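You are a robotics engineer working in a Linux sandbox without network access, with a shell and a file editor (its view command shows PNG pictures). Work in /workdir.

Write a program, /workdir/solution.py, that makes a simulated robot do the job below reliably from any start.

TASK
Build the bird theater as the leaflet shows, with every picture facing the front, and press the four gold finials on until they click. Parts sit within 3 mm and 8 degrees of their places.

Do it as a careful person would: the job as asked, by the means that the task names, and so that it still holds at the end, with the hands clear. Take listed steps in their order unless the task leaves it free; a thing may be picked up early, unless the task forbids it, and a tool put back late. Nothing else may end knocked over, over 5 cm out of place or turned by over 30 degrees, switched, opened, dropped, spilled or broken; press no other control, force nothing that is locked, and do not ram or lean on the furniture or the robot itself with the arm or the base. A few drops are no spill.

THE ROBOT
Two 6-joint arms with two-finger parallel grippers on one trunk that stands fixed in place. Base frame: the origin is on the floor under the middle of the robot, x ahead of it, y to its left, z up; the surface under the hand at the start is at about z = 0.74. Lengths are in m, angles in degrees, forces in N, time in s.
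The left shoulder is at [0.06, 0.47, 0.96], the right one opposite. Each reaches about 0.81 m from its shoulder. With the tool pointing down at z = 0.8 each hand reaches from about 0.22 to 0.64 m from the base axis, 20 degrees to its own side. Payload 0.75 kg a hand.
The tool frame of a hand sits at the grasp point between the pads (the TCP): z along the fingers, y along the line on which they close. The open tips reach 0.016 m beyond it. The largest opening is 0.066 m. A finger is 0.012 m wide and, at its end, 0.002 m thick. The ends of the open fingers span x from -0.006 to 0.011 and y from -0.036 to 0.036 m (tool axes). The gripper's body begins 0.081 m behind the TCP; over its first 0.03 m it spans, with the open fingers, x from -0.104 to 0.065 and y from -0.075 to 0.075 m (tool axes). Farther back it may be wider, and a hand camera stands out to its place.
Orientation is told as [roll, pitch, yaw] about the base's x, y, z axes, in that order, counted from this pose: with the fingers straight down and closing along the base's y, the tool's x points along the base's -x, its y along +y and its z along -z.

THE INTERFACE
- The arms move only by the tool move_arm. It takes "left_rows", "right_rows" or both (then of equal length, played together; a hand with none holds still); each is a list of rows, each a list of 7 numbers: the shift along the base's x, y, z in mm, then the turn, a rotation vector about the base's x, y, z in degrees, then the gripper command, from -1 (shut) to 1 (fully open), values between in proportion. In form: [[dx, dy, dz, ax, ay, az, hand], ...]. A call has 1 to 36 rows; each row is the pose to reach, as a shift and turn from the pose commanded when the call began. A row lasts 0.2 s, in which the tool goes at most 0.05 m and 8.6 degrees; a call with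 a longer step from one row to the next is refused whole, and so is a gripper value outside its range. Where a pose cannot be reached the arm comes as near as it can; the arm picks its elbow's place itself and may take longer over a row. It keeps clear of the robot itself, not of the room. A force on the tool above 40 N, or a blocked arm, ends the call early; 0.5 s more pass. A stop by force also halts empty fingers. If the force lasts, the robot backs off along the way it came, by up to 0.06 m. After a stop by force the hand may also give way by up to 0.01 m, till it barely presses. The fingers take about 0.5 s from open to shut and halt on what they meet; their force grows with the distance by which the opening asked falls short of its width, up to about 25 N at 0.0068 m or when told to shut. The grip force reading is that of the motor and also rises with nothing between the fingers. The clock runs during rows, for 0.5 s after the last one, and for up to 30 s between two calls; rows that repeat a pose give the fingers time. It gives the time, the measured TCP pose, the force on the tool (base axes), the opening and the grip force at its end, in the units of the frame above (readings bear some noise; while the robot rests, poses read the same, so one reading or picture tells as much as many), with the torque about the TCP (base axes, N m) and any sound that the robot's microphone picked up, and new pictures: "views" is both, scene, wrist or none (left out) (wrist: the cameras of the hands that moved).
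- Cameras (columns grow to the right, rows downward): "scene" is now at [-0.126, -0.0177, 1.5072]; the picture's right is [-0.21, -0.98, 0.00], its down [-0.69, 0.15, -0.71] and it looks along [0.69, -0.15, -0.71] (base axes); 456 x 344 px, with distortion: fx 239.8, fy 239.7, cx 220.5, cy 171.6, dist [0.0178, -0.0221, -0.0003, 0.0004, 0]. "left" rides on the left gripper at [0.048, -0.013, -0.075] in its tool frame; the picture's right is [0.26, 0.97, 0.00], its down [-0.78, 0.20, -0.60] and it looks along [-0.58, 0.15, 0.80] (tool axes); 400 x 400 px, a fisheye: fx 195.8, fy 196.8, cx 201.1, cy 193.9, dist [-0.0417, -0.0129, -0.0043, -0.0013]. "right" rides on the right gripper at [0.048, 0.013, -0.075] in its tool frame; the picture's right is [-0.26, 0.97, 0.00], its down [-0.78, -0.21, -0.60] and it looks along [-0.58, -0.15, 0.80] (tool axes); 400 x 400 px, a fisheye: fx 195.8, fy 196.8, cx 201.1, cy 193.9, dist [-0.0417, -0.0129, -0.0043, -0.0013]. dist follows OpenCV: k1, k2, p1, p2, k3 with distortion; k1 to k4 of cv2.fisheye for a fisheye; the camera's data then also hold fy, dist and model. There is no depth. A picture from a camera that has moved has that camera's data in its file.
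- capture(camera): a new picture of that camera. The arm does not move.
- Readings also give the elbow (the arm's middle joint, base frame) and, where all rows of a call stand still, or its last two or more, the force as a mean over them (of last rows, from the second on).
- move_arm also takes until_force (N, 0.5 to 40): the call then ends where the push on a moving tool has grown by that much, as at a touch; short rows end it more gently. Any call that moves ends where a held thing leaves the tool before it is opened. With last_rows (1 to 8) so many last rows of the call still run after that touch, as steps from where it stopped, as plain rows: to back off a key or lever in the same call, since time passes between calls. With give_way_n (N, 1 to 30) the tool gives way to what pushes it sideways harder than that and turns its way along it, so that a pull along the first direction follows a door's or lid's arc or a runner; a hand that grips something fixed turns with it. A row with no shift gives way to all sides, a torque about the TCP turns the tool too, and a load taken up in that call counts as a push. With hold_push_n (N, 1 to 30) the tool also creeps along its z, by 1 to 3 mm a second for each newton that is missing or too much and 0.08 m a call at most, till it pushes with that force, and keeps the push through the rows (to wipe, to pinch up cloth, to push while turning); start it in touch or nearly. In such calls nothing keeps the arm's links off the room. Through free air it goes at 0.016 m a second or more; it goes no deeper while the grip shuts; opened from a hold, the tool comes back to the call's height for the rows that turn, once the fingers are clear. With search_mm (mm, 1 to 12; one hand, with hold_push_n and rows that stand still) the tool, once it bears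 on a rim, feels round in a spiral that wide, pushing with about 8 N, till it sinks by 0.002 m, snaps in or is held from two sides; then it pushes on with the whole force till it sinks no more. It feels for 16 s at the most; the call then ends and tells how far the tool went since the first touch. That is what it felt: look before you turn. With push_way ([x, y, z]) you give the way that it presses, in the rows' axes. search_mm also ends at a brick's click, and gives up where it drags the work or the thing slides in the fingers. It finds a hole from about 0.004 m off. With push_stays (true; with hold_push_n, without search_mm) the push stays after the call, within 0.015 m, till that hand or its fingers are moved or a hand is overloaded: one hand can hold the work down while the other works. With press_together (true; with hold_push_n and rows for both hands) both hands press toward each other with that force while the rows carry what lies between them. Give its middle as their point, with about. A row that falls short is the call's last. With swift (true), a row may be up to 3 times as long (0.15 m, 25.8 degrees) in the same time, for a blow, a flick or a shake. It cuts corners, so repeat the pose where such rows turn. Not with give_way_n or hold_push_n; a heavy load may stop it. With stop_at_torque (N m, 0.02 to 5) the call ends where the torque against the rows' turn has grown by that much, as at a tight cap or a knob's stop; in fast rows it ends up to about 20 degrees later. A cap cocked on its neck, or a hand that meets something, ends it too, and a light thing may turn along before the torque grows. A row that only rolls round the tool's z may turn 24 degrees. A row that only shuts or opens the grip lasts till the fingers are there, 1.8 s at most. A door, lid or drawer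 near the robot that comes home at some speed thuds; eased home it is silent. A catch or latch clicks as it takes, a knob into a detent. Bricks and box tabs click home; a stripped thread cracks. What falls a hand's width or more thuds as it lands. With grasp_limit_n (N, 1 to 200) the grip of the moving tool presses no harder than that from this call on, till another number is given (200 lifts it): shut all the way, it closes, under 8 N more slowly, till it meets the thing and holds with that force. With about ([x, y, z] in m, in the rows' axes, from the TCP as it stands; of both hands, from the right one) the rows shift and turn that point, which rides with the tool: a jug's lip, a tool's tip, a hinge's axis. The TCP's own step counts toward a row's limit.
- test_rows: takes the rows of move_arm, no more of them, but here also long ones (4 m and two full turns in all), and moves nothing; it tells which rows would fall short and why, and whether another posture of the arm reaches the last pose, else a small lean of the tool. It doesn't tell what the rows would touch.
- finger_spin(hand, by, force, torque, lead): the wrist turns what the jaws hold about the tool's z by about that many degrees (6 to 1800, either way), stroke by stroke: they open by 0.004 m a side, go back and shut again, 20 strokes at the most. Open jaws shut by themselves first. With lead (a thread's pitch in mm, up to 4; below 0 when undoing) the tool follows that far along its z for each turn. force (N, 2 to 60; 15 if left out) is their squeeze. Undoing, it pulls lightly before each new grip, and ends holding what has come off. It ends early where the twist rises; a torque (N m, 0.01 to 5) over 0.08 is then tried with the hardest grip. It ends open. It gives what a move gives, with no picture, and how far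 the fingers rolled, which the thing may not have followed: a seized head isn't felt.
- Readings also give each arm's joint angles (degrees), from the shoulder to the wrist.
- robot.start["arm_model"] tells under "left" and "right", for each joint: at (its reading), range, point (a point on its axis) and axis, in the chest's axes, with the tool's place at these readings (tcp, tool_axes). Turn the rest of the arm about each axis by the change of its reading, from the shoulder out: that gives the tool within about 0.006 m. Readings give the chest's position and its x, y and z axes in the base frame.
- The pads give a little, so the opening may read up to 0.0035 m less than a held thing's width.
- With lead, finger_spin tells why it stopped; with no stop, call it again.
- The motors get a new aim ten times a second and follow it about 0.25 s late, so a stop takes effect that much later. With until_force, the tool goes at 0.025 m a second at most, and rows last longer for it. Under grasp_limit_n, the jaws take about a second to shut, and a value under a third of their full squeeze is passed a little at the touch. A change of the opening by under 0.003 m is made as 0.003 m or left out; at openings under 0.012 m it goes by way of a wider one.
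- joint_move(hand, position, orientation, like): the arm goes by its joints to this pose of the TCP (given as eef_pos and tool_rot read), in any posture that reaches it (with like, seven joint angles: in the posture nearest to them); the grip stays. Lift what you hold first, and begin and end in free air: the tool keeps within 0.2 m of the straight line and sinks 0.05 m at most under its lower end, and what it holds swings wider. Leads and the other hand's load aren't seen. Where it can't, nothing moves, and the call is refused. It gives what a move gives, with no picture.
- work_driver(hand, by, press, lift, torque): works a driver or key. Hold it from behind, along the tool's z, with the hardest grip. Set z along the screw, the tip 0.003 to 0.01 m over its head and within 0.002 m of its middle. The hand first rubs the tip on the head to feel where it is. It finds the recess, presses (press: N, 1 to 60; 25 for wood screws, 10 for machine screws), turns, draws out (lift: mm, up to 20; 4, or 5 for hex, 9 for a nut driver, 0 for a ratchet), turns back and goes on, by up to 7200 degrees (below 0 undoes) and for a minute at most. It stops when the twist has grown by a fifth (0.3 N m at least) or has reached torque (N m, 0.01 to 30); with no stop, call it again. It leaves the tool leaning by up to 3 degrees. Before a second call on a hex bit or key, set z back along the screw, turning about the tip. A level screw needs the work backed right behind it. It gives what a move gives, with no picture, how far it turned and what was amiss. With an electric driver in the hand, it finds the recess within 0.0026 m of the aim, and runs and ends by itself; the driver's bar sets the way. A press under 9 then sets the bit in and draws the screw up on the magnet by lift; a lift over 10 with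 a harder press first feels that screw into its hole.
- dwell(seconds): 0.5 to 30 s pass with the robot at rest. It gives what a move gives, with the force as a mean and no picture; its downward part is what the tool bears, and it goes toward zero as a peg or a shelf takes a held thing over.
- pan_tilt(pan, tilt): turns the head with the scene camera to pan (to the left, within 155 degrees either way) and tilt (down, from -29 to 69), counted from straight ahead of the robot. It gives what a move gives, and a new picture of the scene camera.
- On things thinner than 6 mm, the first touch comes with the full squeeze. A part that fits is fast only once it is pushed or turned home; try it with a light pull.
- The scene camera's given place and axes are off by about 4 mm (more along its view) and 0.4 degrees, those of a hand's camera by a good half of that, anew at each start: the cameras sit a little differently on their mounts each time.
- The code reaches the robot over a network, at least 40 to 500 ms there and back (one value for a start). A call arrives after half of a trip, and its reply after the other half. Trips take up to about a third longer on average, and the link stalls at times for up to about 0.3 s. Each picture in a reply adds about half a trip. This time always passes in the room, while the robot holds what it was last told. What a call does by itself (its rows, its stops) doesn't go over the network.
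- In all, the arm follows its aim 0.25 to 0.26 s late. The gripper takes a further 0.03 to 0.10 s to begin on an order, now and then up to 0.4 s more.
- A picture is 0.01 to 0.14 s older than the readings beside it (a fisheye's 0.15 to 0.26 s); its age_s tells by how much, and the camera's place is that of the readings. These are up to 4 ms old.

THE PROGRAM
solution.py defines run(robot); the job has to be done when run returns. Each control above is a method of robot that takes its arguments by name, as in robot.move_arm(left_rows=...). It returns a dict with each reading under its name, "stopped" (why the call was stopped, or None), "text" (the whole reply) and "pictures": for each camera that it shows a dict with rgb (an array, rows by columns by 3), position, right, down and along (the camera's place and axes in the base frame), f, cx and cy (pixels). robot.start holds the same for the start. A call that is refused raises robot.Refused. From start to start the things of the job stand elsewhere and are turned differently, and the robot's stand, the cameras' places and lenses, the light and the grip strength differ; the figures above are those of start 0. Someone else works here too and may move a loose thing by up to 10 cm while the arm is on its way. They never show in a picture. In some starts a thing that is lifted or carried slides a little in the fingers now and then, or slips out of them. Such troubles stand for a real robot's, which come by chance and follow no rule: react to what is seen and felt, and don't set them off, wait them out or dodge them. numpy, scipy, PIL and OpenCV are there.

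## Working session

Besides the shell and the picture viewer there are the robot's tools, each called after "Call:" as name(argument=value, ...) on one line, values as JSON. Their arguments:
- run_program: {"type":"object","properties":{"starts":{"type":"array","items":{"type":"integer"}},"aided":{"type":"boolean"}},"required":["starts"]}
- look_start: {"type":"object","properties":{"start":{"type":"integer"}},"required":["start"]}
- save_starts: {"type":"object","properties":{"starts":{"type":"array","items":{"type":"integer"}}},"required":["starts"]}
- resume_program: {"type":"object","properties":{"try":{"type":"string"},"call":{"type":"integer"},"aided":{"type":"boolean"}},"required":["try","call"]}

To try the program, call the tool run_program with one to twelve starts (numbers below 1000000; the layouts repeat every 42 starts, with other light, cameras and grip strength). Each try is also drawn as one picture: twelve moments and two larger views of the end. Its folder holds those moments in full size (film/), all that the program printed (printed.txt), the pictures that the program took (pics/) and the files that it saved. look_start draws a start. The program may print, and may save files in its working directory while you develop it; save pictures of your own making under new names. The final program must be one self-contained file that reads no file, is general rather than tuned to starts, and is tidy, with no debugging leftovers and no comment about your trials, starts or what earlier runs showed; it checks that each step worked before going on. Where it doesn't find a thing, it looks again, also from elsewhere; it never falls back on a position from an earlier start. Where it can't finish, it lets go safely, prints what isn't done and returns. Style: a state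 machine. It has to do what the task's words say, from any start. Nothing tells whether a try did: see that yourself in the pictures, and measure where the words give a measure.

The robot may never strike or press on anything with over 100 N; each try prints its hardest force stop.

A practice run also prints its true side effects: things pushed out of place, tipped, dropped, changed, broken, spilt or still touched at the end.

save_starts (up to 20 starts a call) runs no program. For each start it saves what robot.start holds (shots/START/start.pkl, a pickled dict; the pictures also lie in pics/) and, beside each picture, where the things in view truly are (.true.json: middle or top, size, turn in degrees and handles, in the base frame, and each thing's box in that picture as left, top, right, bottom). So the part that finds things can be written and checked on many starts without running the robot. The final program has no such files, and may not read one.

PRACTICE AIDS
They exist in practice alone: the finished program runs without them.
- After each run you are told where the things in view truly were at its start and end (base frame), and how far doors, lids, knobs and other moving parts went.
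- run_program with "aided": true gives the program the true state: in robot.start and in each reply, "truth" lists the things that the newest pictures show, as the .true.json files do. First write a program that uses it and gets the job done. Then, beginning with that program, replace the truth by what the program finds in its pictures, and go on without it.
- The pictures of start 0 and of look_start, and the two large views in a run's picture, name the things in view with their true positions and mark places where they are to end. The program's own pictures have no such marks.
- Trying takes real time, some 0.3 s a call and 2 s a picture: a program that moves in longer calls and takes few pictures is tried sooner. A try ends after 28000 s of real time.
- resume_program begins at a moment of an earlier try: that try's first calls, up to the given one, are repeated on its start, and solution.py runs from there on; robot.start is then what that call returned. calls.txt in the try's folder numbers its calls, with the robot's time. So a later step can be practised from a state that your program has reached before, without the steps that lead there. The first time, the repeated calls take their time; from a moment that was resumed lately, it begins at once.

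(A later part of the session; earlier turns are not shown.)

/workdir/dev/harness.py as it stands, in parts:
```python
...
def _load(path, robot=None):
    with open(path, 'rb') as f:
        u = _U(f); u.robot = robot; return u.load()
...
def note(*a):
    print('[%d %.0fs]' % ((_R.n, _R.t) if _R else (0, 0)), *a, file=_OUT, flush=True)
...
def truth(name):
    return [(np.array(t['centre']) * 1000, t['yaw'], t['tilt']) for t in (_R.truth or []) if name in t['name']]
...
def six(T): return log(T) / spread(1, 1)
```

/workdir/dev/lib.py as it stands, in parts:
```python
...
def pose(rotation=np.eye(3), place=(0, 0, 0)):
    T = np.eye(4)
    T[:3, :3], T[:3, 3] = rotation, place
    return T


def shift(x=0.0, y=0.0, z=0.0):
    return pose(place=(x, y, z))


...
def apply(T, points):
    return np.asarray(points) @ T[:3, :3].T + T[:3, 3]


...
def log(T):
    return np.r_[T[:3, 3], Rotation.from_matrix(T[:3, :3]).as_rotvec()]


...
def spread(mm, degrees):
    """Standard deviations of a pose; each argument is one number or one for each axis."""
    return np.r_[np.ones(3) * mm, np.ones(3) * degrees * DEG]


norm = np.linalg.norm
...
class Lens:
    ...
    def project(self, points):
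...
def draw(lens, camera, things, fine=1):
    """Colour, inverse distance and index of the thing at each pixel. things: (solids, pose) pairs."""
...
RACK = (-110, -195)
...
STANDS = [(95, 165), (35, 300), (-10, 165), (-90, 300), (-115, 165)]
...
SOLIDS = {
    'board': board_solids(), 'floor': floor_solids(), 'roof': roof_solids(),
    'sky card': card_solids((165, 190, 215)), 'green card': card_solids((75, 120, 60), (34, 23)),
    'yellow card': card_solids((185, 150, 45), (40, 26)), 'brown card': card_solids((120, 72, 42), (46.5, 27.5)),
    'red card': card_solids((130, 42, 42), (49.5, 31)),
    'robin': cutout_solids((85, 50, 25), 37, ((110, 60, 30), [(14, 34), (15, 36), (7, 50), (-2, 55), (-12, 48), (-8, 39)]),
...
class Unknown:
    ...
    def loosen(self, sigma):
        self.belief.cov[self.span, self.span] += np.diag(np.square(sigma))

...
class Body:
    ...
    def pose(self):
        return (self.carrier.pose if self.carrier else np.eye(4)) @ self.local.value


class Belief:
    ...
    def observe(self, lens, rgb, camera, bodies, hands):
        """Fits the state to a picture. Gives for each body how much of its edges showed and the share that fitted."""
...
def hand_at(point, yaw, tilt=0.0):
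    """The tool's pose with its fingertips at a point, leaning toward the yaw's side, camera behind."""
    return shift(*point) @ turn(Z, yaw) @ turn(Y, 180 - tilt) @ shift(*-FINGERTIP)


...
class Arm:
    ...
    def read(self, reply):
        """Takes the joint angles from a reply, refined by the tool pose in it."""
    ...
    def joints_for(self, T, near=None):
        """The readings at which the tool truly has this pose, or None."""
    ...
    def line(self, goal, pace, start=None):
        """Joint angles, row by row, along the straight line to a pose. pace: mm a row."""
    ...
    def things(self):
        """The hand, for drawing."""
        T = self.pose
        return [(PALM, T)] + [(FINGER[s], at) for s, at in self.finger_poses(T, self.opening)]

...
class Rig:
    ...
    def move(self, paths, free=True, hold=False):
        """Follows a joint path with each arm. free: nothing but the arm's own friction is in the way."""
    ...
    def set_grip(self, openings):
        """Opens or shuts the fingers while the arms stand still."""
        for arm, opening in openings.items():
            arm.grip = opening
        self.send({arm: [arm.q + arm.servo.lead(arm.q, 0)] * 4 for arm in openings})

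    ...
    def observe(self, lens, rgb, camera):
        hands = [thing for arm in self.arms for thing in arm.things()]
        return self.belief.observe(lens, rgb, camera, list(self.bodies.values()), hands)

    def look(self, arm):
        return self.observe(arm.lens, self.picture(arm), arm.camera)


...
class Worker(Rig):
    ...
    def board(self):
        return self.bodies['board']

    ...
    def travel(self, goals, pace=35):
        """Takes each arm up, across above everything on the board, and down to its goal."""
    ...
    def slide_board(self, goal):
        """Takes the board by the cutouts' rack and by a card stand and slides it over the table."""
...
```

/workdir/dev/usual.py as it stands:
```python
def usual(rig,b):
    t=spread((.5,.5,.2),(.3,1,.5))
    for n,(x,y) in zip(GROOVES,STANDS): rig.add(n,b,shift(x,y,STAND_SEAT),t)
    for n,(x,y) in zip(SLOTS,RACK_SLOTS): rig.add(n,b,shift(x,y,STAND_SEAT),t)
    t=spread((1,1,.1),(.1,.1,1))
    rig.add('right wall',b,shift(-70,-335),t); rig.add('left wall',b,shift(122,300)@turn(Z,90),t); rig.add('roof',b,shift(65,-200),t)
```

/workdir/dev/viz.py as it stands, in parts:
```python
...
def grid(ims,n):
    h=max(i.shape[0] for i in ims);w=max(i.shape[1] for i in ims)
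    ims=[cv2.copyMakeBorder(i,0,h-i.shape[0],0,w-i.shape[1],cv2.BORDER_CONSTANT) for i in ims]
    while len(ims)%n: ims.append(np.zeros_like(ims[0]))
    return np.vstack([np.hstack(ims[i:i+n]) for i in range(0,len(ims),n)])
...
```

View /workdir/runs/013_start0/film.png

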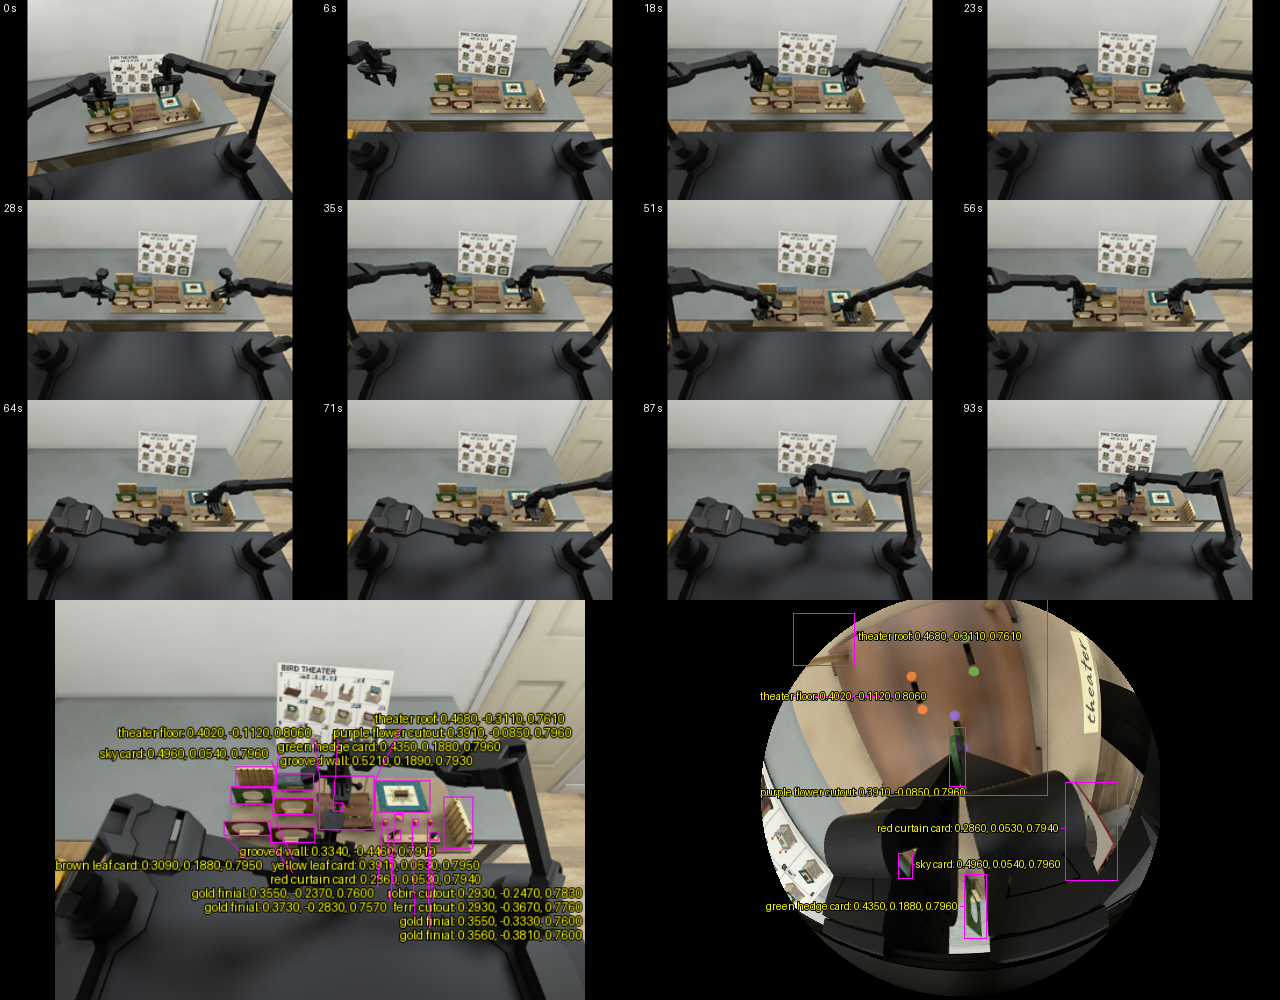

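```bash
cd /workdir/runs/013_start0; cat out.txt | cut -c1-260; cat calls.txt | cut -c1-150 | head -60; cd /workdir/dev; python3 - <<'E'
import pickle,numpy as np
L=pickle.load(open('/workdir/runs/013_start0/log.pkl','rb'))
for n,k,kw,r in L:
    if r.get('truth'):
        d={t['name']:t for t in r['truth']}
        print(n,k,[(nm[:8],np.round(np.array(d[nm]['centre'])*1000,1).tolist(),d[nm]['tilt']) for nm in ('theater floor','red curtain card','sky card','fern cutout') if nm in d])
print(L[-1][3]['truth'][0])
E
```

```text
[2 6s]   look head jump 10.6mm 0.16deg 0.1s board:369/0.54 floor:43/0.64
[2 6s]   look head jump 2.0mm 0.05deg 0.1s board:312/0.68 floor:43/0.67 sky:19/0.53 green:37/0.78 yellow:41/0.78 brown:44/0.77 red:39/0.79 robin:9/0.83 rightW:46/0.65 leftW:36/0.64 roof:70/0.81
[4 11s] fingers True [ 51.93 -13.48 -77.93]
[4 11s]   look left jump 3.3mm 6.52deg 0.3s board:290/0.70 floor:56/0.61 sky:15/0.32 green:96/0.80 yellow:16/0.79 brown:107/0.76 red:98/0.74 leftW:132/0.54
[5 11s] fingers True [ 48.66  13.25 -75.77]
[5 11s]   look right jump 6.2mm 1.80deg 0.3s board:308/0.75 floor:50/0.80 red:17/0.67 robin:22/0.82 flower:22/0.72 fern:13/0.85 rightW:144/0.65 roof:172/0.83
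[7 18s] fingers True [ 51.96 -13.68 -78.09]
[7 18s]   look left jump 1.9mm 0.07deg 0.2s board:379/0.71 floor:86/0.66 sky:15/0.75 green:128/0.80 yellow:41/0.76 brown:114/0.71 red:52/0.55 robin:9/0.85 rightW:65/0.36 leftW:227/0.84 roof:64/0.84
[8 18s] fingers True [ 48.64  13.24 -75.96]
[8 18s]   look right jump 1.1mm 0.24deg 0.1s board:341/0.73 floor:114/0.68 sky:15/0.66 green:33/0.82 yellow:43/0.77 brown:12/0.75 red:19/0.68 robin:18/0.83 flower:17/0.67 fern:12/0.86 rightW:216/0.64 leftW:22/0.81 roof:263/0.83
[10 23s]   look left jump 1.2mm 0.59deg 0.2s board:533/0.67 floor:129/0.66 sky:22/0.62 green:135/0.78 yellow:113/0.74 brown:155/0.61 red:97/0.75 rightW:11/0.75 leftW:159/0.81 roof:55/0.83
[11 23s]   look right jump 0.9mm 0.21deg 0.1s board:401/0.68 floor:219/0.70 sky:28/0.62 green:16/0.83 yellow:35/0.77 robin:30/0.77 flower:32/0.70 fern:11/0.75 leftW:20/0.76 roof:275/0.83
[13 28s]   look left jump 0.8mm 0.22deg 0.1s board:442/0.71 floor:35/0.69 sky:14/0.60 green:102/0.75 brown:137/0.60 red:103/0.73 leftW:104/0.65
[14 28s]   look right jump 0.8mm 0.20deg 0.1s board:474/0.78 floor:59/0.76 red:29/0.72 robin:28/0.74 flower:33/0.75 fern:26/0.83 rightW:128/0.64 roof:140/0.82
[14 28s] left [-1.23  0.27 -0.12  4.39  0.05  2.45] [0.39 0.46 0.39 0.13 0.12 0.24] [-0.32 -1.76  2.47  0.12 -0.06 -0.11] [ 51.99 -13.87 -77.89]
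[14 28s] right [-0.38  0.07 -0.25  1.2   1.65  0.09] [0.39 0.44 0.37 0.14 0.13 0.23] [ 2.08  1.39  0.47 -0.04 -0.04 -0.03] [ 48.7   13.32 -75.88]
[14 28s] board [493.52 -78.76 749.95  -0.01  -0.    -0.2 ] [(array([495., -80., 807.]), -90.0, 0)]
[14 28s] SNAP surveyed
[16 35s]   look left jump 0.5mm 0.03deg 0.2s board:468/0.69 floor:99/0.65 green:134/0.82 yellow:50/0.72 brown:203/0.71 red:76/0.55 robin:9/0.79 rightW:52/0.38 leftW:206/0.83 roof:44/0.84
[17 35s]   look right jump 0.1mm 0.05deg 0.2s board:382/0.71 floor:108/0.70 sky:12/0.67 green:16/0.84 yellow:37/0.76 brown:18/0.77 red:22/0.78 robin:26/0.84 flower:30/0.75 fern:21/0.82 rightW:86/0.40 leftW:16/0.78 roof:272/0.82
[19 40s]   look left jump 0.4mm 0.07deg 0.2s board:531/0.63 floor:68/0.67 green:101/0.79 yellow:37/0.69 brown:401/0.57 red:101/0.59 robin:9/0.78 rightW:10/0.37 leftW:56/0.80 roof:30/0.82
[20 40s]   look right jump 0.4mm 0.15deg 0.2s board:445/0.72 floor:117/0.72 sky:9/0.67 yellow:30/0.76 red:15/0.72 robin:52/0.81 flower:68/0.62 fern:46/0.75 roof:252/0.78
[22 45s]   CLEAR left things -5@2 hands 99@0 of 18
[22 45s]   CLEAR right things -6@2 hands 99@0 of 18
[23 51s] slid [-0.37  0.1   0.    0.    0.   -0.09] [[0.3, -0.8, -1.0], [3.0, 2.9, -2.8]]
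[26 56s]   look left jump 3.1mm 0.45deg 0.3s board:457/0.51 floor:99/0.63 green:139/0.75 yellow:47/0.65 brown:206/0.26 red:88/0.03 robin:10/0.69 rightW:50/0.29 leftW:185/0.81 roof:50/0.83
[27 56s]   look right jump 1.5mm 0.41deg 0.2s board:381/0.61 floor:118/0.68 sky:13/0.59 green:16/0.83 yellow:36/0.75 brown:16/0.63 red:22/0.48 robin:28/0.84 flower:27/0.76 fern:23/0.82 rightW:99/0.43 leftW:17/0.74 roof:274/0.83
[27 56s] board [ 399.27 -109.85  749.81    0.04   -0.12    0.32] [(array([ 402., -112.,  806.]), -90.0, 1)]
[27 56s] SNAP slid
[29 64s]   look left jump 2.5mm 0.27deg 0.1s board:295/0.72 floor:228/0.61 sky:22/0.44 green:24/0.72 yellow:49/0.62 brown:40/0.45 red:101/0.39 robin:36/0.71 flower:24/0.72 fern:15/0.65 rightW:55/0.74 roof:62/0.79
[30 64s]   look right jump 0.3mm 0.08deg 0.2s board:300/0.66 floor:82/0.73 green:15/0.83 yellow:36/0.74 brown:10/0.63 red:15/0.27 robin:31/0.83 flower:31/0.76 fern:26/0.76 rightW:60/0.30 roof:286/0.83
[32 68s]   look right jump 0.1mm 0.09deg 0.2s board:318/0.66 floor:76/0.75 green:12/0.76 yellow:35/0.69 brown:15/0.64 red:23/0.58 robin:40/0.80 flower:46/0.68 fern:34/0.76 roof:312/0.82
[35 75s] settle 0.6379789046431695
[36 77s] opening 2.4
[36 77s] in hand [-0.31 -0.1   0.09  0.25 -0.17 -0.08]
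[37 77s]   look right jump 0.1mm 0.04deg 0.1s board:227/0.59 flower:20/0.71 fern:43/0.78 roof:300/0.81
[39 80s]   look right jump 0.4mm 0.10deg 0.1s board:215/0.59 flower:30/0.69 fern:28/0.75 rightW:34/0.03 roof:315/0.83
[40 80s]   look left jump 0.4mm 0.06deg 0.1s board:317/0.72 floor:232/0.61 sky:20/0.48 green:25/0.73 yellow:51/0.68 brown:35/0.40 red:115/0.40 robin:37/0.76 flower:24/0.68 fern:18/0.73 rightW:47/0.64 roof:56/0.80
[42 87s]   look right jump 0.5mm 0.14deg 0.1s board:164/0.57 floor:226/0.63 red:38/0.33 flower:27/0.65 roof:39/0.73
[43 87s]   look left jump 0.2mm 0.03deg 0.2s board:378/0.63 floor:235/0.60 sky:20/0.48 green:24/0.73 yellow:49/0.70 brown:39/0.46 red:125/0.42 robin:37/0.75 flower:36/0.58 fern:19/0.78 rightW:87/0.69 roof:58/0.80
[43 87s] in hand [-0.15  0.24 -0.18  0.11  0.92  0.58] [0.23 0.43 0.51 0.71 0.45 1.08]
[45 91s]   look right jump 0.4mm 0.08deg 0.1s board:137/0.53 floor:220/0.70 red:31/0.21 flower:26/0.64
[46 91s]   look left jump 0.1mm 0.01deg 0.1s board:377/0.63 floor:234/0.61 sky:19/0.49 green:24/0.73 yellow:49/0.69 brown:36/0.46 red:117/0.43 robin:37/0.76 flower:34/0.73 fern:18/0.80 rightW:89/0.69 roof:59/0.78
[46 91s] in hand [-0.2   0.28 -0.2   0.16  0.79  0.55] [0.2  0.38 0.43 0.63 0.4  1.01]
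[46 91s] SNAP hover
1 4.3 s move_arm
2 5.8 s pan_tilt
3 10.8 s move_arm
4 11.2 s capture
5 11.9 s capture
6 17.9 s move_arm
7 18.2 s capture
8 18.8 s capture
9 22.9 s move_arm
10 23.2 s capture
11 23.9 s capture
12 28.4 s move_arm
13 28.8 s capture
14 29.4 s capture
15 35.4 s move_arm
16 35.8 s capture
17 36.4 s capture
18 39.7 s move_arm
19 40.0 s capture
20 40.7 s capture
21 43.5 s move_arm
22 45.1 s move_arm
23 50.6 s move_arm
24 52.3 s move_arm
25 55.7 s move_arm
26 56.0 s capture
27 56.8 s capture
28 64.5 s move_arm
29 64.8 s capture
30 65.4 s capture
31 68.2 s move_arm
32 68.5 s capture
33 71.3 s move_arm
34 73.1 s move_arm
35 75.0 s move_arm
36 76.6 s move_arm
37 77.0 s capture
38 80.2 s move_arm
39 80.5 s capture
40 81.1 s capture
41 87.4 s move_arm
42 87.7 s capture
43 88.4 s capture
44 91.4 s move_arm
45 91.7 s capture
46 92.3 s capture
1 move_arm [('red curt', [379.0, 85.0, 797.0], 2), ('sky card', [590.0, 85.0, 796.0], 0), ('fern cut', [385.0, -335.0, 778.0], 0)]
2 pan_tilt [('red curt', [379.0, 85.0, 797.0], 2), ('sky card', [590.0, 85.0, 796.0], 0), ('fern cut', [385.0, -335.0, 778.0], 0)]
3 move_arm [('theater ', [495.0, -80.0, 807.0], 0), ('red curt', [379.0, 85.0, 797.0], 2), ('sky card', [590.0, 85.0, 796.0], 0), ('fern cut', [385.0, -335.0, 778.0], 0)]
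4 capture [('theater ', [495.0, -80.0, 807.0], 0), ('red curt', [379.0, 85.0, 797.0], 2), ('sky card', [590.0, 85.0, 796.0], 0), ('fern cut', [385.0, -335.0, 778.0], 0)]
5 capture [('theater ', [495.0, -80.0, 807.0], 0), ('red curt', [379.0, 85.0, 797.0], 2), ('sky card', [590.0, 85.0, 796.0], 0), ('fern cut', [385.0, -335.0, 778.0], 0)]
6 move_arm [('theater ', [495.0, -80.0, 807.0], 0), ('red curt', [379.0, 85.0, 797.0], 2), ('sky card', [590.0, 85.0, 796.0], 0), ('fern cut', [385.0, -335.0, 778.0], 0)]
7 capture [('theater ', [495.0, -80.0, 807.0], 0), ('red curt', [379.0, 85.0, 797.0], 2), ('sky card', [590.0, 85.0, 796.0], 0), ('fern cut', [385.0, -335.0, 778.0], 0)]
8 capture [('theater ', [495.0, -80.0, 807.0], 0), ('red curt', [379.0, 85.0, 797.0], 2), ('sky card', [590.0, 85.0, 796.0], 0), ('fern cut', [385.0, -335.0, 778.0], 0)]
9 move_arm [('theater ', [495.0, -80.0, 807.0], 0), ('red curt', [379.0, 85.0, 797.0], 2), ('sky card', [590.0, 85.0, 796.0], 0), ('fern cut', [385.0, -335.0, 778.0], 0)]
10 capture [('theater ', [495.0, -80.0, 807.0], 0), ('red curt', [379.0, 85.0, 797.0], 2), ('sky card', [590.0, 85.0, 796.0], 0), ('fern cut', [385.0, -335.0, 778.0], 0)]
11 capture [('theater ', [495.0, -80.0, 807.0], 0), ('red curt', [379.0, 85.0, 797.0], 2), ('sky card', [590.0, 85.0, 796.0], 0), ('fern cut', [385.0, -335.0, 778.0], 0)]
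12 move_arm [('theater ', [495.0, -80.0, 807.0], 0), ('red curt', [379.0, 85.0, 797.0], 2), ('sky card', [590.0, 85.0, 796.0], 0), ('fern cut', [385.0, -335.0, 778.0], 0)]
13 capture [('theater ', [495.0, -80.0, 807.0], 0), ('red curt', [379.0, 85.0, 797.0], 2), ('sky card', [590.0, 85.0, 796.0], 0), ('fern cut', [385.0, -335.0, 778.0], 0)]
14 capture [('theater ', [495.0, -80.0, 807.0], 0), ('red curt', [379.0, 85.0, 797.0], 2), ('sky card', [590.0, 85.0, 796.0], 0), ('fern cut', [385.0, -335.0, 778.0], 0)]
15 move_arm [('theater ', [495.0, -80.0, 807.0], 0), ('red curt', [379.0, 85.0, 797.0], 2), ('sky card', [590.0, 85.0, 796.0], 0), ('fern cut', [385.0, -335.0, 778.0], 0)]
16 capture [('theater ', [495.0, -80.0, 807.0], 0), ('red curt', [379.0, 85.0, 797.0], 2), ('sky card', [590.0, 85.0, 796.0], 0), ('fern cut', [385.0, -335.0, 778.0], 0)]
17 capture [('theater ', [495.0, -80.0, 807.0], 0), ('red curt', [379.0, 85.0, 797.0], 2), ('sky card', [590.0, 85.0, 796.0], 0), ('fern cut', [385.0, -335.0, 778.0], 0)]
18 move_arm [('theater ', [495.0, -80.0, 807.0], 0), ('red curt', [379.0, 85.0, 797.0], 2), ('sky card', [590.0, 85.0, 796.0], 0), ('fern cut', [385.0, -335.0, 778.0], 0)]
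19 capture [('theater ', [495.0, -80.0, 807.0], 0), ('red curt', [379.0, 85.0, 797.0], 2), ('sky card', [590.0, 85.0, 796.0], 0), ('fern cut', [385.0, -335.0, 778.0], 0)]
20 capture [('theater ', [495.0, -80.0, 807.0], 0), ('red curt', [379.0, 85.0, 797.0], 2), ('sky card', [590.0, 85.0, 796.0], 0), ('fern cut', [385.0, -335.0, 778.0], 0)]
21 move_arm [('theater ', [495.0, -80.0, 807.0], 0), ('red curt', [379.0, 85.0, 797.0], 2), ('sky card', [590.0, 85.0, 796.0], 0), ('fern cut', [385.0, -335.0, 778.0], 0)]
22 move_arm [('theater ', [495.0, -80.0, 807.0], 0), ('red curt', [378.0, 85.0, 797.0], 2), ('sky card', [590.0, 85.0, 797.0], 0), ('fern cut', [385.0, -335.0, 778.0], 0)]
23 move_arm [('theater ', [402.0, -112.0, 807.0], 0), ('red curt', [286.0, 53.0, 795.0], 0), ('sky card', [496.0, 54.0, 796.0], 0), ('fern cut', [294.0, -367.0, 777.0], 0)]
24 move_arm [('theater ', [402.0, -112.0, 806.0], 1), ('red curt', [286.0, 53.0, 794.0], 1), ('sky card', [496.0, 54.0, 796.0], 1), ('fern cut', [293.0, -367.0, 776.0], 1)]
25 move_arm [('theater ', [402.0, -112.0, 806.0], 1), ('red curt', [286.0, 53.0, 794.0], 1), ('sky card', [496.0, 54.0, 796.0], 1), ('fern cut', [293.0, -367.0, 776.0], 1)]
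26 capture [('theater ', [402.0, -112.0, 806.0], 1), ('red curt', [286.0, 53.0, 794.0], 1), ('sky card', [496.0, 54.0, 796.0], 1), ('fern cut', [293.0, -367.0, 776.0], 1)]
27 capture [('theater ', [402.0, -112.0, 806.0], 1), ('red curt', [286.0, 53.0, 794.0], 1), ('sky card', [496.0, 54.0, 796.0], 1), ('fern cut', [293.0, -367.0, 776.0], 1)]
28 move_arm [('theater ', [402.0, -112.0, 806.0], 1), ('red curt', [286.0, 53.0, 794.0], 1), ('sky card', [496.0, 54.0, 796.0], 1), ('fern cut', [293.0, -367.0, 776.0], 1)]
29 capture [('theater ', [402.0, -112.0, 806.0], 1), ('red curt', [286.0, 53.0, 794.0], 1), ('sky card', [496.0, 54.0, 796.0], 1), ('fern cut', [293.0, -367.0, 776.0], 1)]
30 capture [('theater ', [402.0, -112.0, 806.0], 1), ('red curt', [286.0, 53.0, 794.0], 1), ('sky card', [496.0, 54.0, 796.0], 1), ('fern cut', [293.0, -367.0, 776.0], 1)]
31 move_arm [('theater ', [402.0, -112.0, 806.0], 1), ('red curt', [286.0, 53.0, 794.0], 1), ('sky card', [496.0, 54.0, 796.0], 1), ('fern cut', [293.0, -367.0, 776.0], 1)]
32 capture [('theater ', [402.0, -112.0, 806.0], 1), ('red curt', [286.0, 53.0, 794.0], 1), ('sky card', [496.0, 54.0, 796.0], 1), ('fern cut', [293.0, -367.0, 776.0], 1)]
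33 move_arm [('theater ', [402.0, -112.0, 806.0], 1), ('red curt', [286.0, 53.0, 794.0], 1), ('sky card', [496.0, 54.0, 796.0], 1), ('fern cut', [293.0, -367.0, 776.0], 1)]
34 move_arm [('theater ', [402.0, -112.0, 806.0], 1), ('red curt', [286.0, 53.0, 794.0], 1), ('sky card', [496.0, 54.0, 796.0], 1), ('fern cut', [293.0, -367.0, 776.0], 1)]
35 move_arm [('theater ', [402.0, -112.0, 806.0], 1), ('red curt', [286.0, 53.0, 794.0], 1), ('sky card', [496.0, 54.0, 796.0], 1), ('fern cut', [293.0, -367.0, 776.0], 1)]
36 move_arm [('theater ', [402.0, -112.0, 806.0], 1), ('red curt', [286.0, 53.0, 794.0], 1), ('sky card', [496.0, 54.0, 796.0], 1), ('fern cut', [293.0, -367.0, 776.0], 1)]
37 capture [('theater ', [402.0, -112.0, 806.0], 1), ('red curt', [286.0, 53.0, 794.0], 1), ('sky card', [496.0, 54.0, 796.0], 1), ('fern cut', [293.0, -367.0, 776.0], 1)]
38 move_arm [('theater ', [402.0, -112.0, 806.0], 1), ('red curt', [286.0, 53.0, 794.0], 1), ('sky card', [496.0, 54.0, 796.0], 1), ('fern cut', [293.0, -367.0, 776.0], 1)]
39 capture [('theater ', [402.0, -112.0, 806.0], 1), ('red curt', [286.0, 53.0, 794.0], 1), ('sky card', [496.0, 54.0, 796.0], 1), ('fern cut', [293.0, -367.0, 776.0], 1)]
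40 capture [('theater ', [402.0, -112.0, 806.0], 1), ('red curt', [286.0, 53.0, 794.0], 1), ('sky card', [496.0, 54.0, 796.0], 1), ('fern cut', [293.0, -367.0, 776.0], 1)]
41 move_arm [('theater ', [402.0, -112.0, 806.0], 1), ('red curt', [286.0, 53.0, 794.0], 1), ('sky card', [496.0, 54.0, 796.0], 1), ('fern cut', [293.0, -367.0, 776.0], 1)]
42 capture [('theater ', [402.0, -112.0, 806.0], 1), ('red curt', [286.0, 53.0, 794.0], 1), ('sky card', [496.0, 54.0, 796.0], 1), ('fern cut', [293.0, -367.0, 776.0], 1)]
43 capture [('theater ', [402.0, -112.0, 806.0], 1), ('red curt', [286.0, 53.0, 794.0], 1), ('sky card', [496.0, 54.0, 796.0], 1), ('fern cut', [293.0, -367.0, 776.0], 1)]
44 move_arm [('theater ', [402.0, -112.0, 806.0], 1), ('red curt', [286.0, 53.0, 794.0], 1), ('sky card', [496.0, 54.0, 796.0], 1), ('fern cut', [293.0, -367.0, 776.0], 1)]
45 capture [('theater ', [402.0, -112.0, 806.0], 1), ('red curt', [286.0, 53.0, 794.0], 1), ('sky card', [496.0, 54.0, 796.0], 1), ('fern cut', [293.0, -367.0, 776.0], 1)]
46 capture [('theater ', [402.0, -112.0, 806.0], 1), ('red curt', [286.0, 53.0, 794.0], 1), ('sky card', [496.0, 54.0, 796.0], 1), ('fern cut', [293.0, -367.0, 776.0], 1)]
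{'name': 'grooved wall', 'centre': [0.521, 0.189, 0.793], 'size': [0.016, 0.126, 0.086], 'yaw': -180.0, 'tilt': 1, 'foot_top_z': [0.75, 0.836]}
```

```bash
cd /workdir/dev; cat > e9.py <<'E'
def show(w):
    note('board',six(w.board.pose),[(n,truth(n)) for n in ('floor','red c','sky','fern')])
def main(robot):
    w=_load('/workdir/runs/013_start0/snap/slid_27.pkl',robot)
    w.board.local.loosen(spread((2,2,2),(.3,1,.3)))
    for n,b in w.bodies.items():
        if n not in('board','floor'): b.local.loosen(spread((2,2,.1),(.1,1.5,2)) if 'wall' in n or n=='roof' else spread(.3,(.1,1.5,.5)))
    for a in w.arms: w.look(a)
    show(w)
    w.travel({w.left:hand_at((215,100,790),-30,60)@shift(z=-10)})
    w.look(w.left); show(w)
    w.slide_board(w.home); show(w)
E
./mk usual.py e9.py
```

```text
(no output)
```

Call:
resume_program(try="013_start0", call=27, aided=true)

```text
start 0: the program ran to its end; ended at 87 s after 13 calls; force stops 1, the hardest at 46 N; side effects: th board is still touched; picture: runs/014_start0/film.png
truly, at the start (base frame, m): grooved wall middle [0.616, 0.22, 0.793], turned -180.0 degrees; grooved wall middle [0.425, -0.414, 0.793], turned 90.0 degrees; sky card middle [0.59, 0.085, 0.796], turned -90.0 degrees; green hedge card middle [0.53, 0.22, 0.796], turned -90.0 degrees; yellow leaf card middle [0.485, 0.085, 0.796], turned -90.0 degrees; brown leaf card middle [0.405, 0.22, 0.796], turned -90.0 degrees; red curtain card middle [0.379, 0.085, 0.797], turned -90.0 degrees; robin cutout middle [0.385, -0.214, 0.785], turned -90.0 degrees; purple flower cutout middle [0.385, -0.275, 0.78], turned -90.0 degrees; fern cutout middle [0.385, -0.335, 0.778], turned -90.0 degrees; theater roof middle [0.56, -0.28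, 0.761], turned -90.0 degrees; gold finial middle [0.447, -0.205, 0.761], turned -90.0 degrees; gold finial middle [0.467, -0.253, 0.758], turned -131.0 degrees; gold finial middle [0.447, -0.301, 0.761], turned -90.0 degrees; gold finial middle [0.447, -0.349, 0.761], turned -90.0 degrees; theater floor middle [0.495, -0.08, 0.807], turned -90.0 degrees
truly, at the end (base frame, m): grooved wall middle [0.534, 0.192, 0.793], turned 180.0 degrees; grooved wall middle [0.342, -0.442, 0.791], turned 90.0 degrees; sky card middle [0.506, 0.057, 0.796], turned -90.0 degrees; green hedge card middle [0.446, 0.192, 0.796], turned -90.0 degrees; yellow leaf card middle [0.401, 0.057, 0.795], turned -90.0 degrees; brown leaf card middle [0.321, 0.192, 0.795], turned -90.0 degrees; red curtain card middle [0.298, 0.057, 0.794], turned -90.0 degrees; robin cutout middle [0.302, -0.242, 0.783], turned -90.0 degrees; purple flower cutout middle [0.302, -0.303, 0.778], turned -90.0 degrees; fern cutout middle [0.301, -0.363, 0.777], turned -91.0 degrees; theater roof middle [0.478, -0.308, 0.761], turned -90.0 degrees; gold finial middle [0.365, -0.233, 0.76], turned -90.0 degrees; gold finial middle [0.382, -0.279, 0.757], turned 150.0 degrees; gold finial middle [0.365, -0.329, 0.76], turned -90.0 degrees; gold finial middle [0.365, -0.377, 0.76], turned -90.0 degrees; theater floor middle [0.412, -0.108, 0.806], turned -90.0 degrees
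(aims, _) in plans.items()})
    ~~~~~~~~~^^^^^^^^^^^^^^^^^^^^^^^^^^^^^^^^^^^^^^^^^^^^^^^^^
  File "solution.py", line 955, in send
    raise Trouble('the move was stopped: %s' % reply['stopped'])
<run_path>.Trouble: the move was stopped: stopped in row 9 (right hand): the force on the tool passed its limit at 46 N (the readings are from after the stop); the commanded pose is now the measured one
```

```bash
cd /workdir/runs/014_start0; cat out.txt | cut -c1-330; ls pics
```

```text
[1 0s]   look left jump 2.2mm 0.31deg 0.3s board:482/0.60 floor:96/0.64 green:136/0.82 yellow:44/0.72 brown:151/0.55 red:76/0.45 robin:10/0.82 rightW:54/0.31 leftW:187/0.82 roof:49/0.84
[2 0s]   look right jump 0.3mm 0.08deg 0.2s board:371/0.61 floor:109/0.70 sky:12/0.60 green:17/0.81 yellow:40/0.75 brown:13/0.76 red:25/0.71 robin:29/0.84 flower:30/0.76 fern:24/0.85 rightW:105/0.60 leftW:16/0.78 roof:269/0.83
[2 0s] board [ 399.68 -109.82  748.78   -0.     -0.35    0.17] [('floor', [(array([ 402., -112.,  806.]), -90.0, 1)]), ('red c', [(array([286.,  53., 794.]), -90.0, 1)]), ('sky', [(array([496.,  54., 796.]), -90.0, 1)]), ('fern', [(array([ 293., -367.,  776.]), -90.0, 1)])]
[4 66s]   look left jump 2.4mm 0.14deg 0.1s board:124/0.02 floor:88/0.17 sky:9/0.18 green:37/0.56 yellow:55/0.31 brown:89/0.34 red:92/0.29 robin:17/0.00 flower:10/0.01 fern:9/0.00 rightW:53/0.26 leftW:34/0.34 roof:38/0.05
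[4 66s] board [ 399.44 -110.17  748.78   -0.01   -0.34    0.26] [('floor', [(array([ 402., -112.,  806.]), -90.0, 1)]), ('red c', [(array([286.,  53., 794.]), -90.0, 1)]), ('sky', [(array([496.,  54., 796.]), -90.0, 1)]), ('fern', [(array([ 293., -367.,  776.]), -90.0, 1)])]
[6 74s]   look left jump 0.5mm 0.10deg 0.2s board:442/0.61 floor:90/0.65 green:88/0.83 yellow:64/0.70 brown:172/0.61 red:75/0.49 leftW:133/0.81 roof:51/0.82
[7 74s]   look right jump 0.3mm 0.07deg 0.2s board:380/0.60 floor:119/0.67 sky:10/0.63 green:17/0.81 yellow:39/0.72 brown:14/0.77 red:23/0.62 robin:27/0.83 flower:27/0.75 fern:21/0.84 rightW:94/0.59 leftW:16/0.77 roof:275/0.83
[9 78s]   look left jump 0.7mm 0.10deg 0.2s board:492/0.59 floor:71/0.68 green:96/0.80 yellow:39/0.67 brown:371/0.59 red:90/0.56 rightW:9/0.25 leftW:78/0.75 roof:31/0.83
[10 78s]   look right jump 0.6mm 0.08deg 0.1s board:439/0.63 floor:111/0.68 yellow:30/0.70 brown:8/0.74 red:14/0.61 robin:47/0.78 flower:67/0.64 fern:50/0.79 roof:250/0.79
[12 84s]   CLEAR left things -4@2 hands 99@0 of 18
[12 84s]   CLEAR right things -6@2 hands 99@0 of 18
[13 86s]   REPLY stopped in row 9 (right hand): the force on the tool passed its limit at 46 N (the readings are from after the stop); the commanded pose is now the measured one ['stops so far: 1, the hardest at 46 N', 'stopped in row 9 (right hand): the force on the tool passed its limit at 46 N (the readings are from after the
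[13 86s] Traceback (most recent call last):
  File "solution.py", line 1152, in run
    try: main(_R)
         ~~~~^^^^
  File "solution.py", line 1192, in main
    w.slide_board(w.home); show(w)
    ~~~~~~~~~~~~~^^^^^^^^
  File "solution.py", line 1075, in slide_board
    self.move(paths, free=False)
    ~~~~~~~~~^^^^^^^^^^^^^^^^^^^
  File "solution.py", line 1170, in _checked
    return _move(self, paths, **k)
  File "solution.py", line 961, in move
    self.send({arm: aims for arm, (aims, _) in plans.items()})
    ~~~~~~~~~^^^^^^^^^^^^^^^^^^^^^^^^^^^^^^^^^^^^^^^^^^^^^^^^^
  File "solution.py", line 955, in send
    raise Trouble('the move was stopped: %s' % reply['stopped'])
<run_path>.Trouble: the move was stopped: stopped in row 9 (right hand): the force on the tool passed its limit at 46 N (the readings are from after the stop); the commanded pose is now the measured one

037_right.json
037_right.png
038_left.json
038_left.png
039_right.json
039_right.png
042_left.json
042_left.png
045_left.json
045_left.png
046_right.json
046_right.png
048_left.json
048_left.png
049_right.json
049_right.png
```

```bash
cd /workdir/runs/014_start0; python3 -c "
import cv2
a=cv2.imread('pics/042_left.png'); cv2.imwrite('/workdir/w/a.png',cv2.resize(a,None,fx=2.5,fy=2.5,interpolation=cv2.INTER_CUBIC))"; tail -20 calls.txt
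```

```text
21 43.5 s move_arm
22 45.1 s move_arm
23 50.6 s move_arm
24 52.3 s move_arm
25 55.7 s move_arm
26 56.0 s capture
27 56.8 s capture
28 57.8 s capture
29 58.5 s capture
30 65.9 s move_arm
31 66.3 s capture
32 73.9 s move_arm
33 74.2 s capture
34 74.8 s capture
35 78.3 s move_arm
36 78.6 s capture
37 79.2 s capture
38 82.1 s move_arm
39 83.7 s move_arm
40 86.5 s move_arm
```

View /workdir/w/a.png

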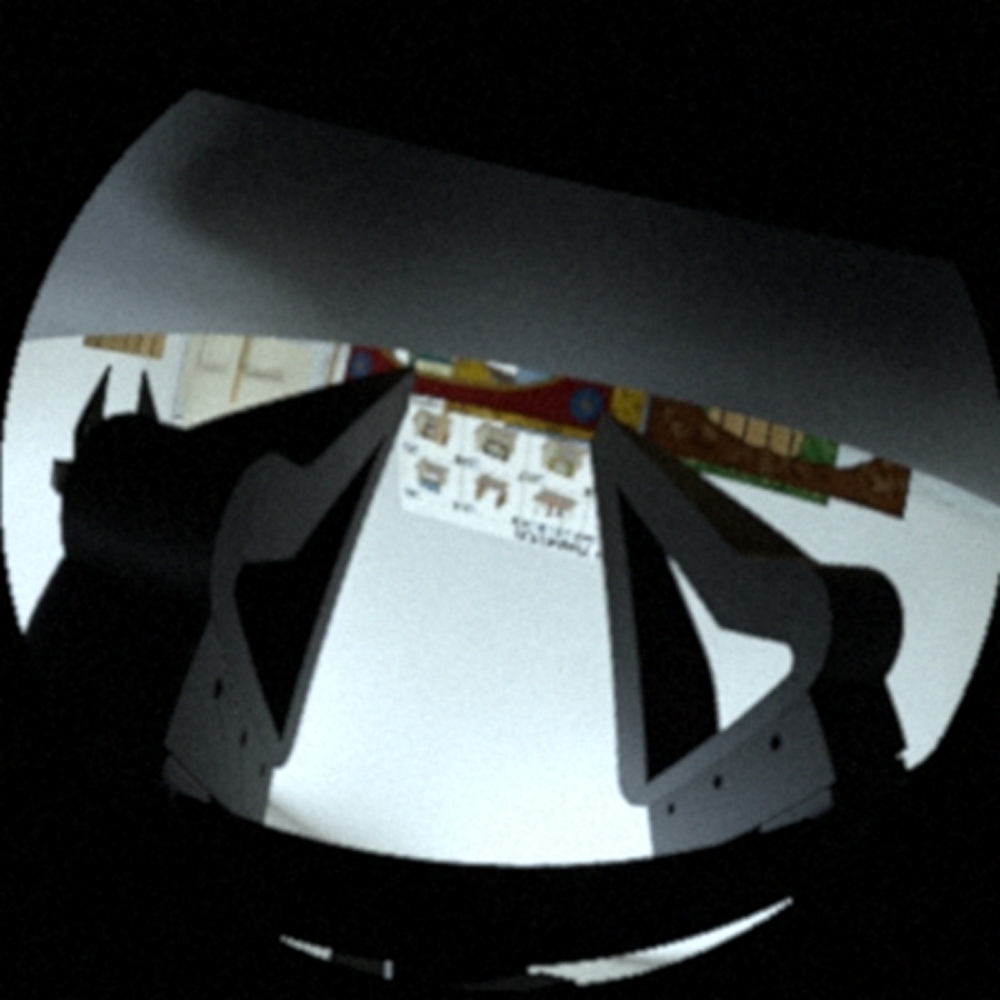

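```bash
cd /workdir/dev; python3 - <<'E'
import pickle,numpy as np,json,glob,collections
L=pickle.load(open('/workdir/runs/014_start0/log.pkl','rb'))
for n,k,kw,r in L:
    if 't' in r: print(n,k,r['left_eef_pos'],r['left_tool_rot'],r['left_ft_force'],r['right_eef_pos'],r['right_ft_force'],r['stopped'])
print(open('/workdir/runs/014_start0/pics/042_left.json').read()[:600])
c=collections.Counter()
for s in range(42):
    fl=None
    for f in glob.glob('/workdir/shots/%d/pics/*.true.json'%s):
        d=json.load(open(f)); d=d['things'] if isinstance(d,dict) and 'things' in d else d
        for t in d:
            if t['name']=='theater floor': fl=tuple(t['centre'][:2])
    c[fl]+=1
print(sorted(c.items(),key=str))
E
```

```text
3 move_arm [0.2081, 0.1283, 0.8464] [-5.7, -58.2, -18.0] [0.2, 3.3, 2.9] [0.2922, -0.3025, 0.8647] [1.1, 0.5, -0.6] None
5 move_arm [0.3022, 0.1938, 0.8633] [-4.7, 4.7, -80.8] [-1.1, 1.3, -2.5] [0.2927, -0.3006, 0.8637] [-1.8, -1.1, -0.9] None
8 move_arm [0.3085, 0.1887, 0.8062] [-1.3, -1.7, -82.1] [-0.7, 0.2, -2.2] [0.2903, -0.3024, 0.7932] [-0.1, 0.6, -1.7] None
11 move_arm [0.3075, 0.1899, 0.7775] [-1.6, -1.8, -82.5] [-1.1, 1.0, -2.7] [0.2925, -0.3008, 0.7684] [0.2, 0.5, 0.2] None
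12 move_arm [0.309, 0.1892, 0.7787] [-1.6, -1.8, -82.3] [2.1, -4.2, -8.4] [0.2922, -0.3007, 0.7684] [-1.9, -1.3, 3.4] None
13 move_arm [0.3226, 0.1927, 0.7783] [-4.0, -0.8, -83.1] [0.5, -1.5, 7.2] [0.3028, -0.295, 0.7644] [-2.1, 1.4, 11.5] stopped in row 9 (right hand): the force on the tool passed its limit at 46 N (the readings are from after the stop); the commanded pose is now the measured one
{"position": [0.1211, 0.1509, 0.8466], "right": [0.2462, 0.9313, -0.2685], "down": [0.006, 0.2756, 0.9613], "along": [0.9692, -0.2383, 0.0623], "f": 195.8, "cx": 201.1, "cy": 193.9, "fy": 196.8, "dist": [-0.0417, -0.0129, -0.0043, -0.0013], "model": "fisheye", "age_s": 0.224}
[((0.395, -0.08), 3), ((0.395, -0.13), 1), ((0.395, 0.02), 1), ((0.395, 0.07), 1), ((0.445, -0.03), 4), ((0.445, -0.08), 4), ((0.445, 0.02), 1), ((0.445, 0.07), 4), ((0.495, -0.08), 4), ((0.495, -0.13), 1), ((0.495, 0.02), 6), ((0.495, 0.07), 2), ((0.545, -0.03), 2), ((0.545, -0.08), 1), ((0.545, -0.13), 1), ((0.545, 0.02), 2), ((0.545, 0.07), 2), ((0.595, 0.02), 2)]
```

```bash
cd /workdir/dev
cat > e9.py <<'E'
def show(w):
    note('board',six(w.board.pose),[(n,truth(n)) for n in ('floor','red c','sky','fern')])
def rd(w,t): note(t,[(a.pose[:3,3],w.robot.last[a.side+'_ft_force']) for a in w.arms],[(n,truth(n)) for n in ('floor','red c','fern')])
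def main(robot):
    w=self=_load('/workdir/runs/013_start0/snap/slid_27.pkl',robot)
    w.board.local.loosen(spread((2,2,2),(.3,1,.3)))
    for n,b in w.bodies.items():
        if n not in('board','floor'): b.local.loosen(spread((2,2,.1),(.1,1.5,2)) if 'wall' in n or n=='roof' else spread(.3,(.1,1.5,.5)))
    for a in w.arms: w.look(a)
    grasps = {self.right: hand_at((*RACK, 3), 90), self.left: hand_at((*STANDS[3], 7), -90)}
    for height in (25, 0):
        self.move({arm: arm.line(self.board.pose @ shift(z=height) @ grasp, 15) for arm, grasp in grasps.items()})
        for a in w.arms: w.look(a)
    self.set_grip(dict.fromkeys(self.arms, 0)); rd(w,'gripped')
    T={a:a.pose for a in w.arms}
    for z in (4,8,12):
        w.move({a:[a.joints_for(shift(z=z)@T[a],a.q)] for a in w.arms},free=False,hold=True); w.look(w.left); rd(w,'lift %d'%z)
    w.move({a:[a.joints_for(shift(x,x/3,12)@T[a],a.q) for x in np.arange(0,86,5)] for a in w.arms},free=False,hold=True); rd(w,'pushed')
    w.move({a:[a.joints_for(shift(85,28,z)@T[a],a.q) for z in (9,6,4,2)] for a in w.arms},free=False); rd(w,'down')
    self.set_grip(dict.fromkeys(self.arms, 42))
    self.move({arm: arm.line(shift(z=95) @ arm.pose, 15) for arm in self.arms})
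    robot.capture(camera='scene'); rd(w,'end')
E
./mk usual.py e9.py
```

```text
(no output)
```

Call:
resume_program(try="013_start0", call=27, aided=true)

```text
start 0: the program ran to its end; ended at 90 s after 20 calls; force stops 0; side effects: none; picture: runs/015_start0/film.png
truly, at the start (base frame, m): grooved wall middle [0.616, 0.22, 0.793], turned -180.0 degrees; grooved wall middle [0.425, -0.414, 0.793], turned 90.0 degrees; sky card middle [0.59, 0.085, 0.796], turned -90.0 degrees; green hedge card middle [0.53, 0.22, 0.796], turned -90.0 degrees; yellow leaf card middle [0.485, 0.085, 0.796], turned -90.0 degrees; brown leaf card middle [0.405, 0.22, 0.796], turned -90.0 degrees; red curtain card middle [0.379, 0.085, 0.797], turned -90.0 degrees; robin cutout middle [0.385, -0.214, 0.785], turned -90.0 degrees; purple flower cutout middle [0.385, -0.275, 0.78], turned -90.0 degrees; fern cutout middle [0.385, -0.335, 0.778], turned -90.0 degrees; theater roof middle [0.56, -0.28, 0.761], turned -90.0 degrees; gold finial middle [0.447, -0.205, 0.761], turned -90.0 degrees; gold finial middle [0.467, -0.253, 0.758], turned -131.0 degrees; gold finial middle [0.447, -0.301, 0.761], turned -90.0 degrees; gold finial middle [0.447, -0.349, 0.761], turned -90.0 degrees; theater floor middle [0.495, -0.08, 0.807], turned -90.0 degrees
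truly, at the end (base frame, m): grooved wall middle [0.605, 0.217, 0.793], turned -180.0 degrees; grooved wall middle [0.415, -0.417, 0.793], turned 90.0 degrees; sky card middle [0.579, 0.082, 0.797], turned -90.0 degrees; green hedge card middle [0.519, 0.217, 0.797], turned -90.0 degrees; yellow leaf card middle [0.474, 0.082, 0.797], turned -90.0 degrees; brown leaf card middle [0.394, 0.217, 0.797], turned -90.0 degrees; red curtain card middle [0.37, 0.081, 0.797], turned -90.0 degrees; robin cutout middle [0.374, -0.218, 0.785], turned -90.0 degrees; purple flower cutout middle [0.374, -0.279, 0.78], turned -90.0 degrees; fern cutout middle [0.375, -0.339, 0.778], turned -91.0 degrees; theater roof middle [0.55, -0.283, 0.761], turned -90.0 degrees; gold finial middle [0.437, -0.208, 0.761], turned -90.0 degrees; gold finial middle [0.454, -0.254, 0.758], turned 150.0 degrees; gold finial middle [0.437, -0.304, 0.761], turned -90.0 degrees; gold finial middle [0.437, -0.352, 0.761], turned -90.0 degrees; theater floor middle [0.484, -0.083, 0.807], turned -90.0 degrees
```

```bash
cd /workdir/runs/015_start0; cat out.txt | grep -v look | cut -c1-330
```

```text
[9 68s] gripped [(array([308.61, 186.52, 772.15]), [-0.1, 0.9, 0.6]), (array([ 290.3 , -301.59,  768.38]), [-0.7, -0.3, 1.2])] [('floor', [(array([ 401., -112.,  806.]), -90.0, 1)]), ('red c', [(array([285.,  53., 794.]), -90.0, 1)]), ('fern', [(array([ 292., -367.,  776.]), -91.0, 2)])]
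[11 70s] lift 4 [(array([308.65, 186.46, 773.57]), [2.0, -0.6, -4.3]), (array([ 290.44, -301.74,  770.17]), [1.3, -0.5, -12.4])] [('floor', [(array([ 402., -112.,  807.]), -90.0, 0)]), ('red c', [(array([286.,  53., 796.]), -90.0, 0)]), ('fern', [(array([ 293., -367.,  778.]), -91.0, 1)])]
[13 73s] lift 8 [(array([307.18, 186.43, 776.06]), [5.2, -6.6, -9.7]), (array([ 289.12, -301.49,  772.94]), [6.9, 5.5, -12.7])] [('floor', [(array([ 401., -111.,  809.]), -90.0, 1)]), ('red c', [(array([285.,  53., 799.]), -90.0, 1)]), ('fern', [(array([ 292., -367.,  781.]), -91.0, 1)])]
[15 75s] lift 12 [(array([306.59, 186.39, 779.54]), [3.9, -8.2, -9.7]), (array([ 288.98, -301.81,  777.34]), [5.7, 7.6, -13.1])] [('floor', [(array([ 402., -112.,  811.]), -90.0, 1)]), ('red c', [(array([286.,  53., 803.]), -90.0, 4)]), ('fern', [(array([ 293., -367.,  785.]), -91.0, 1)])]
[15 75s]   CLEAR left things -1@2 hands 99@0 of 18
[15 75s]   CLEAR right things -1@4 hands 99@0 of 18
[16 81s] pushed [(array([389.46, 214.61, 778.32]), [-4.4, 2.4, -5.9]), (array([ 369.49, -273.83,  775.89]), [-9.5, -2.4, -0.3])] [('floor', [(array([482., -84., 810.]), -90.0, 1)]), ('red c', [(array([368.,  81., 801.]), -90.0, 3)]), ('fern', [(array([ 372., -339.,  783.]), -91.0, 1)])]
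[17 84s] down [(array([392.74, 215.19, 774.24]), [-3.1, 2.5, -0.6]), (array([ 372.4 , -273.23,  771.51]), [-6.7, -2.6, 7.5])] [('floor', [(array([484., -83., 807.]), -90.0, 0)]), ('red c', [(array([370.,  81., 797.]), -90.0, 2)]), ('fern', [(array([ 375., -339.,  778.]), -91.0, 0)])]
[20 89s] end [(array([391.79, 215.06, 869.53]), [0.2, -0.2, -1.5]), (array([ 373.11, -274.03,  866.7 ]), [1.3, 1.3, -1.5])] [('floor', [(array([484., -83., 807.]), -90.0, 0)]), ('red c', [(array([370.,  81., 797.]), -90.0, 1)]), ('fern', [(array([ 375., -339.,  778.]), -91.0, 0)])]
```

```bash
cd /workdir/runs/013_start0; ls pics | tail -20 | tr '\n' ' '; cd /workdir/dev; cat > t9.py <<'E'
from lib import *
from lib import _load
from viz import grid
def zoom(path,name,point,half=30,size=420,model=True):
    w,lens,rgb,cam,truth=_load(path)
    rep=w.observe(lens,rgb.astype(np.float32),cam)
    eye=cam.pose; P=apply(w.bodies[name].pose,point); z=P-eye[:3,3]; d=norm(z); z/=d
    x=np.cross(z,Z if abs(z[2])<.9 else X); x/=norm(x); y=np.cross(z,x)
    u,v=np.meshgrid(np.linspace(-half,half,size),np.linspace(-half,half,size))
    D=(u[...,None]*x+v[...,None]*y+d*z)@eye[:3,:3]
    m=lens.project(D).astype(np.float32)
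    hands=[t for a in w.arms for t in a.things()]
    dr=draw(lens,eye,[(SOLIDS[n],b.pose) for n,b in w.bodies.items()]+hands,2)[0]
    f=lambda im:np.clip(cv2.remap(im[...,::-1].astype(np.float32),m[...,0],m[...,1],cv2.INTER_LANCZOS4),0,255).astype(np.uint8)
    return [f(rgb)]+([f(dr)] if model else [])
if __name__=='__main__':
    R='/workdir/runs/013_start0/obs/%04d.pkl'
    ims=[]
    for n in (43,46,45): ims+=zoom(R%n,'flower',(0,0,10))
    cv2.imwrite('../w/a.png',grid(ims[::2]+ims[1::2],3))
E
python3 t9.py
```

```text
038_left.json 038_left.png 039_right.json 039_right.png 041_right.json 041_right.png 048_right.json 048_right.png 050_right.json 050_right.png 051_left.json 051_left.png 054_right.json 054_right.png 055_left.json 055_left.png 057_right.json 057_right.png 058_left.json 058_left.png 
```

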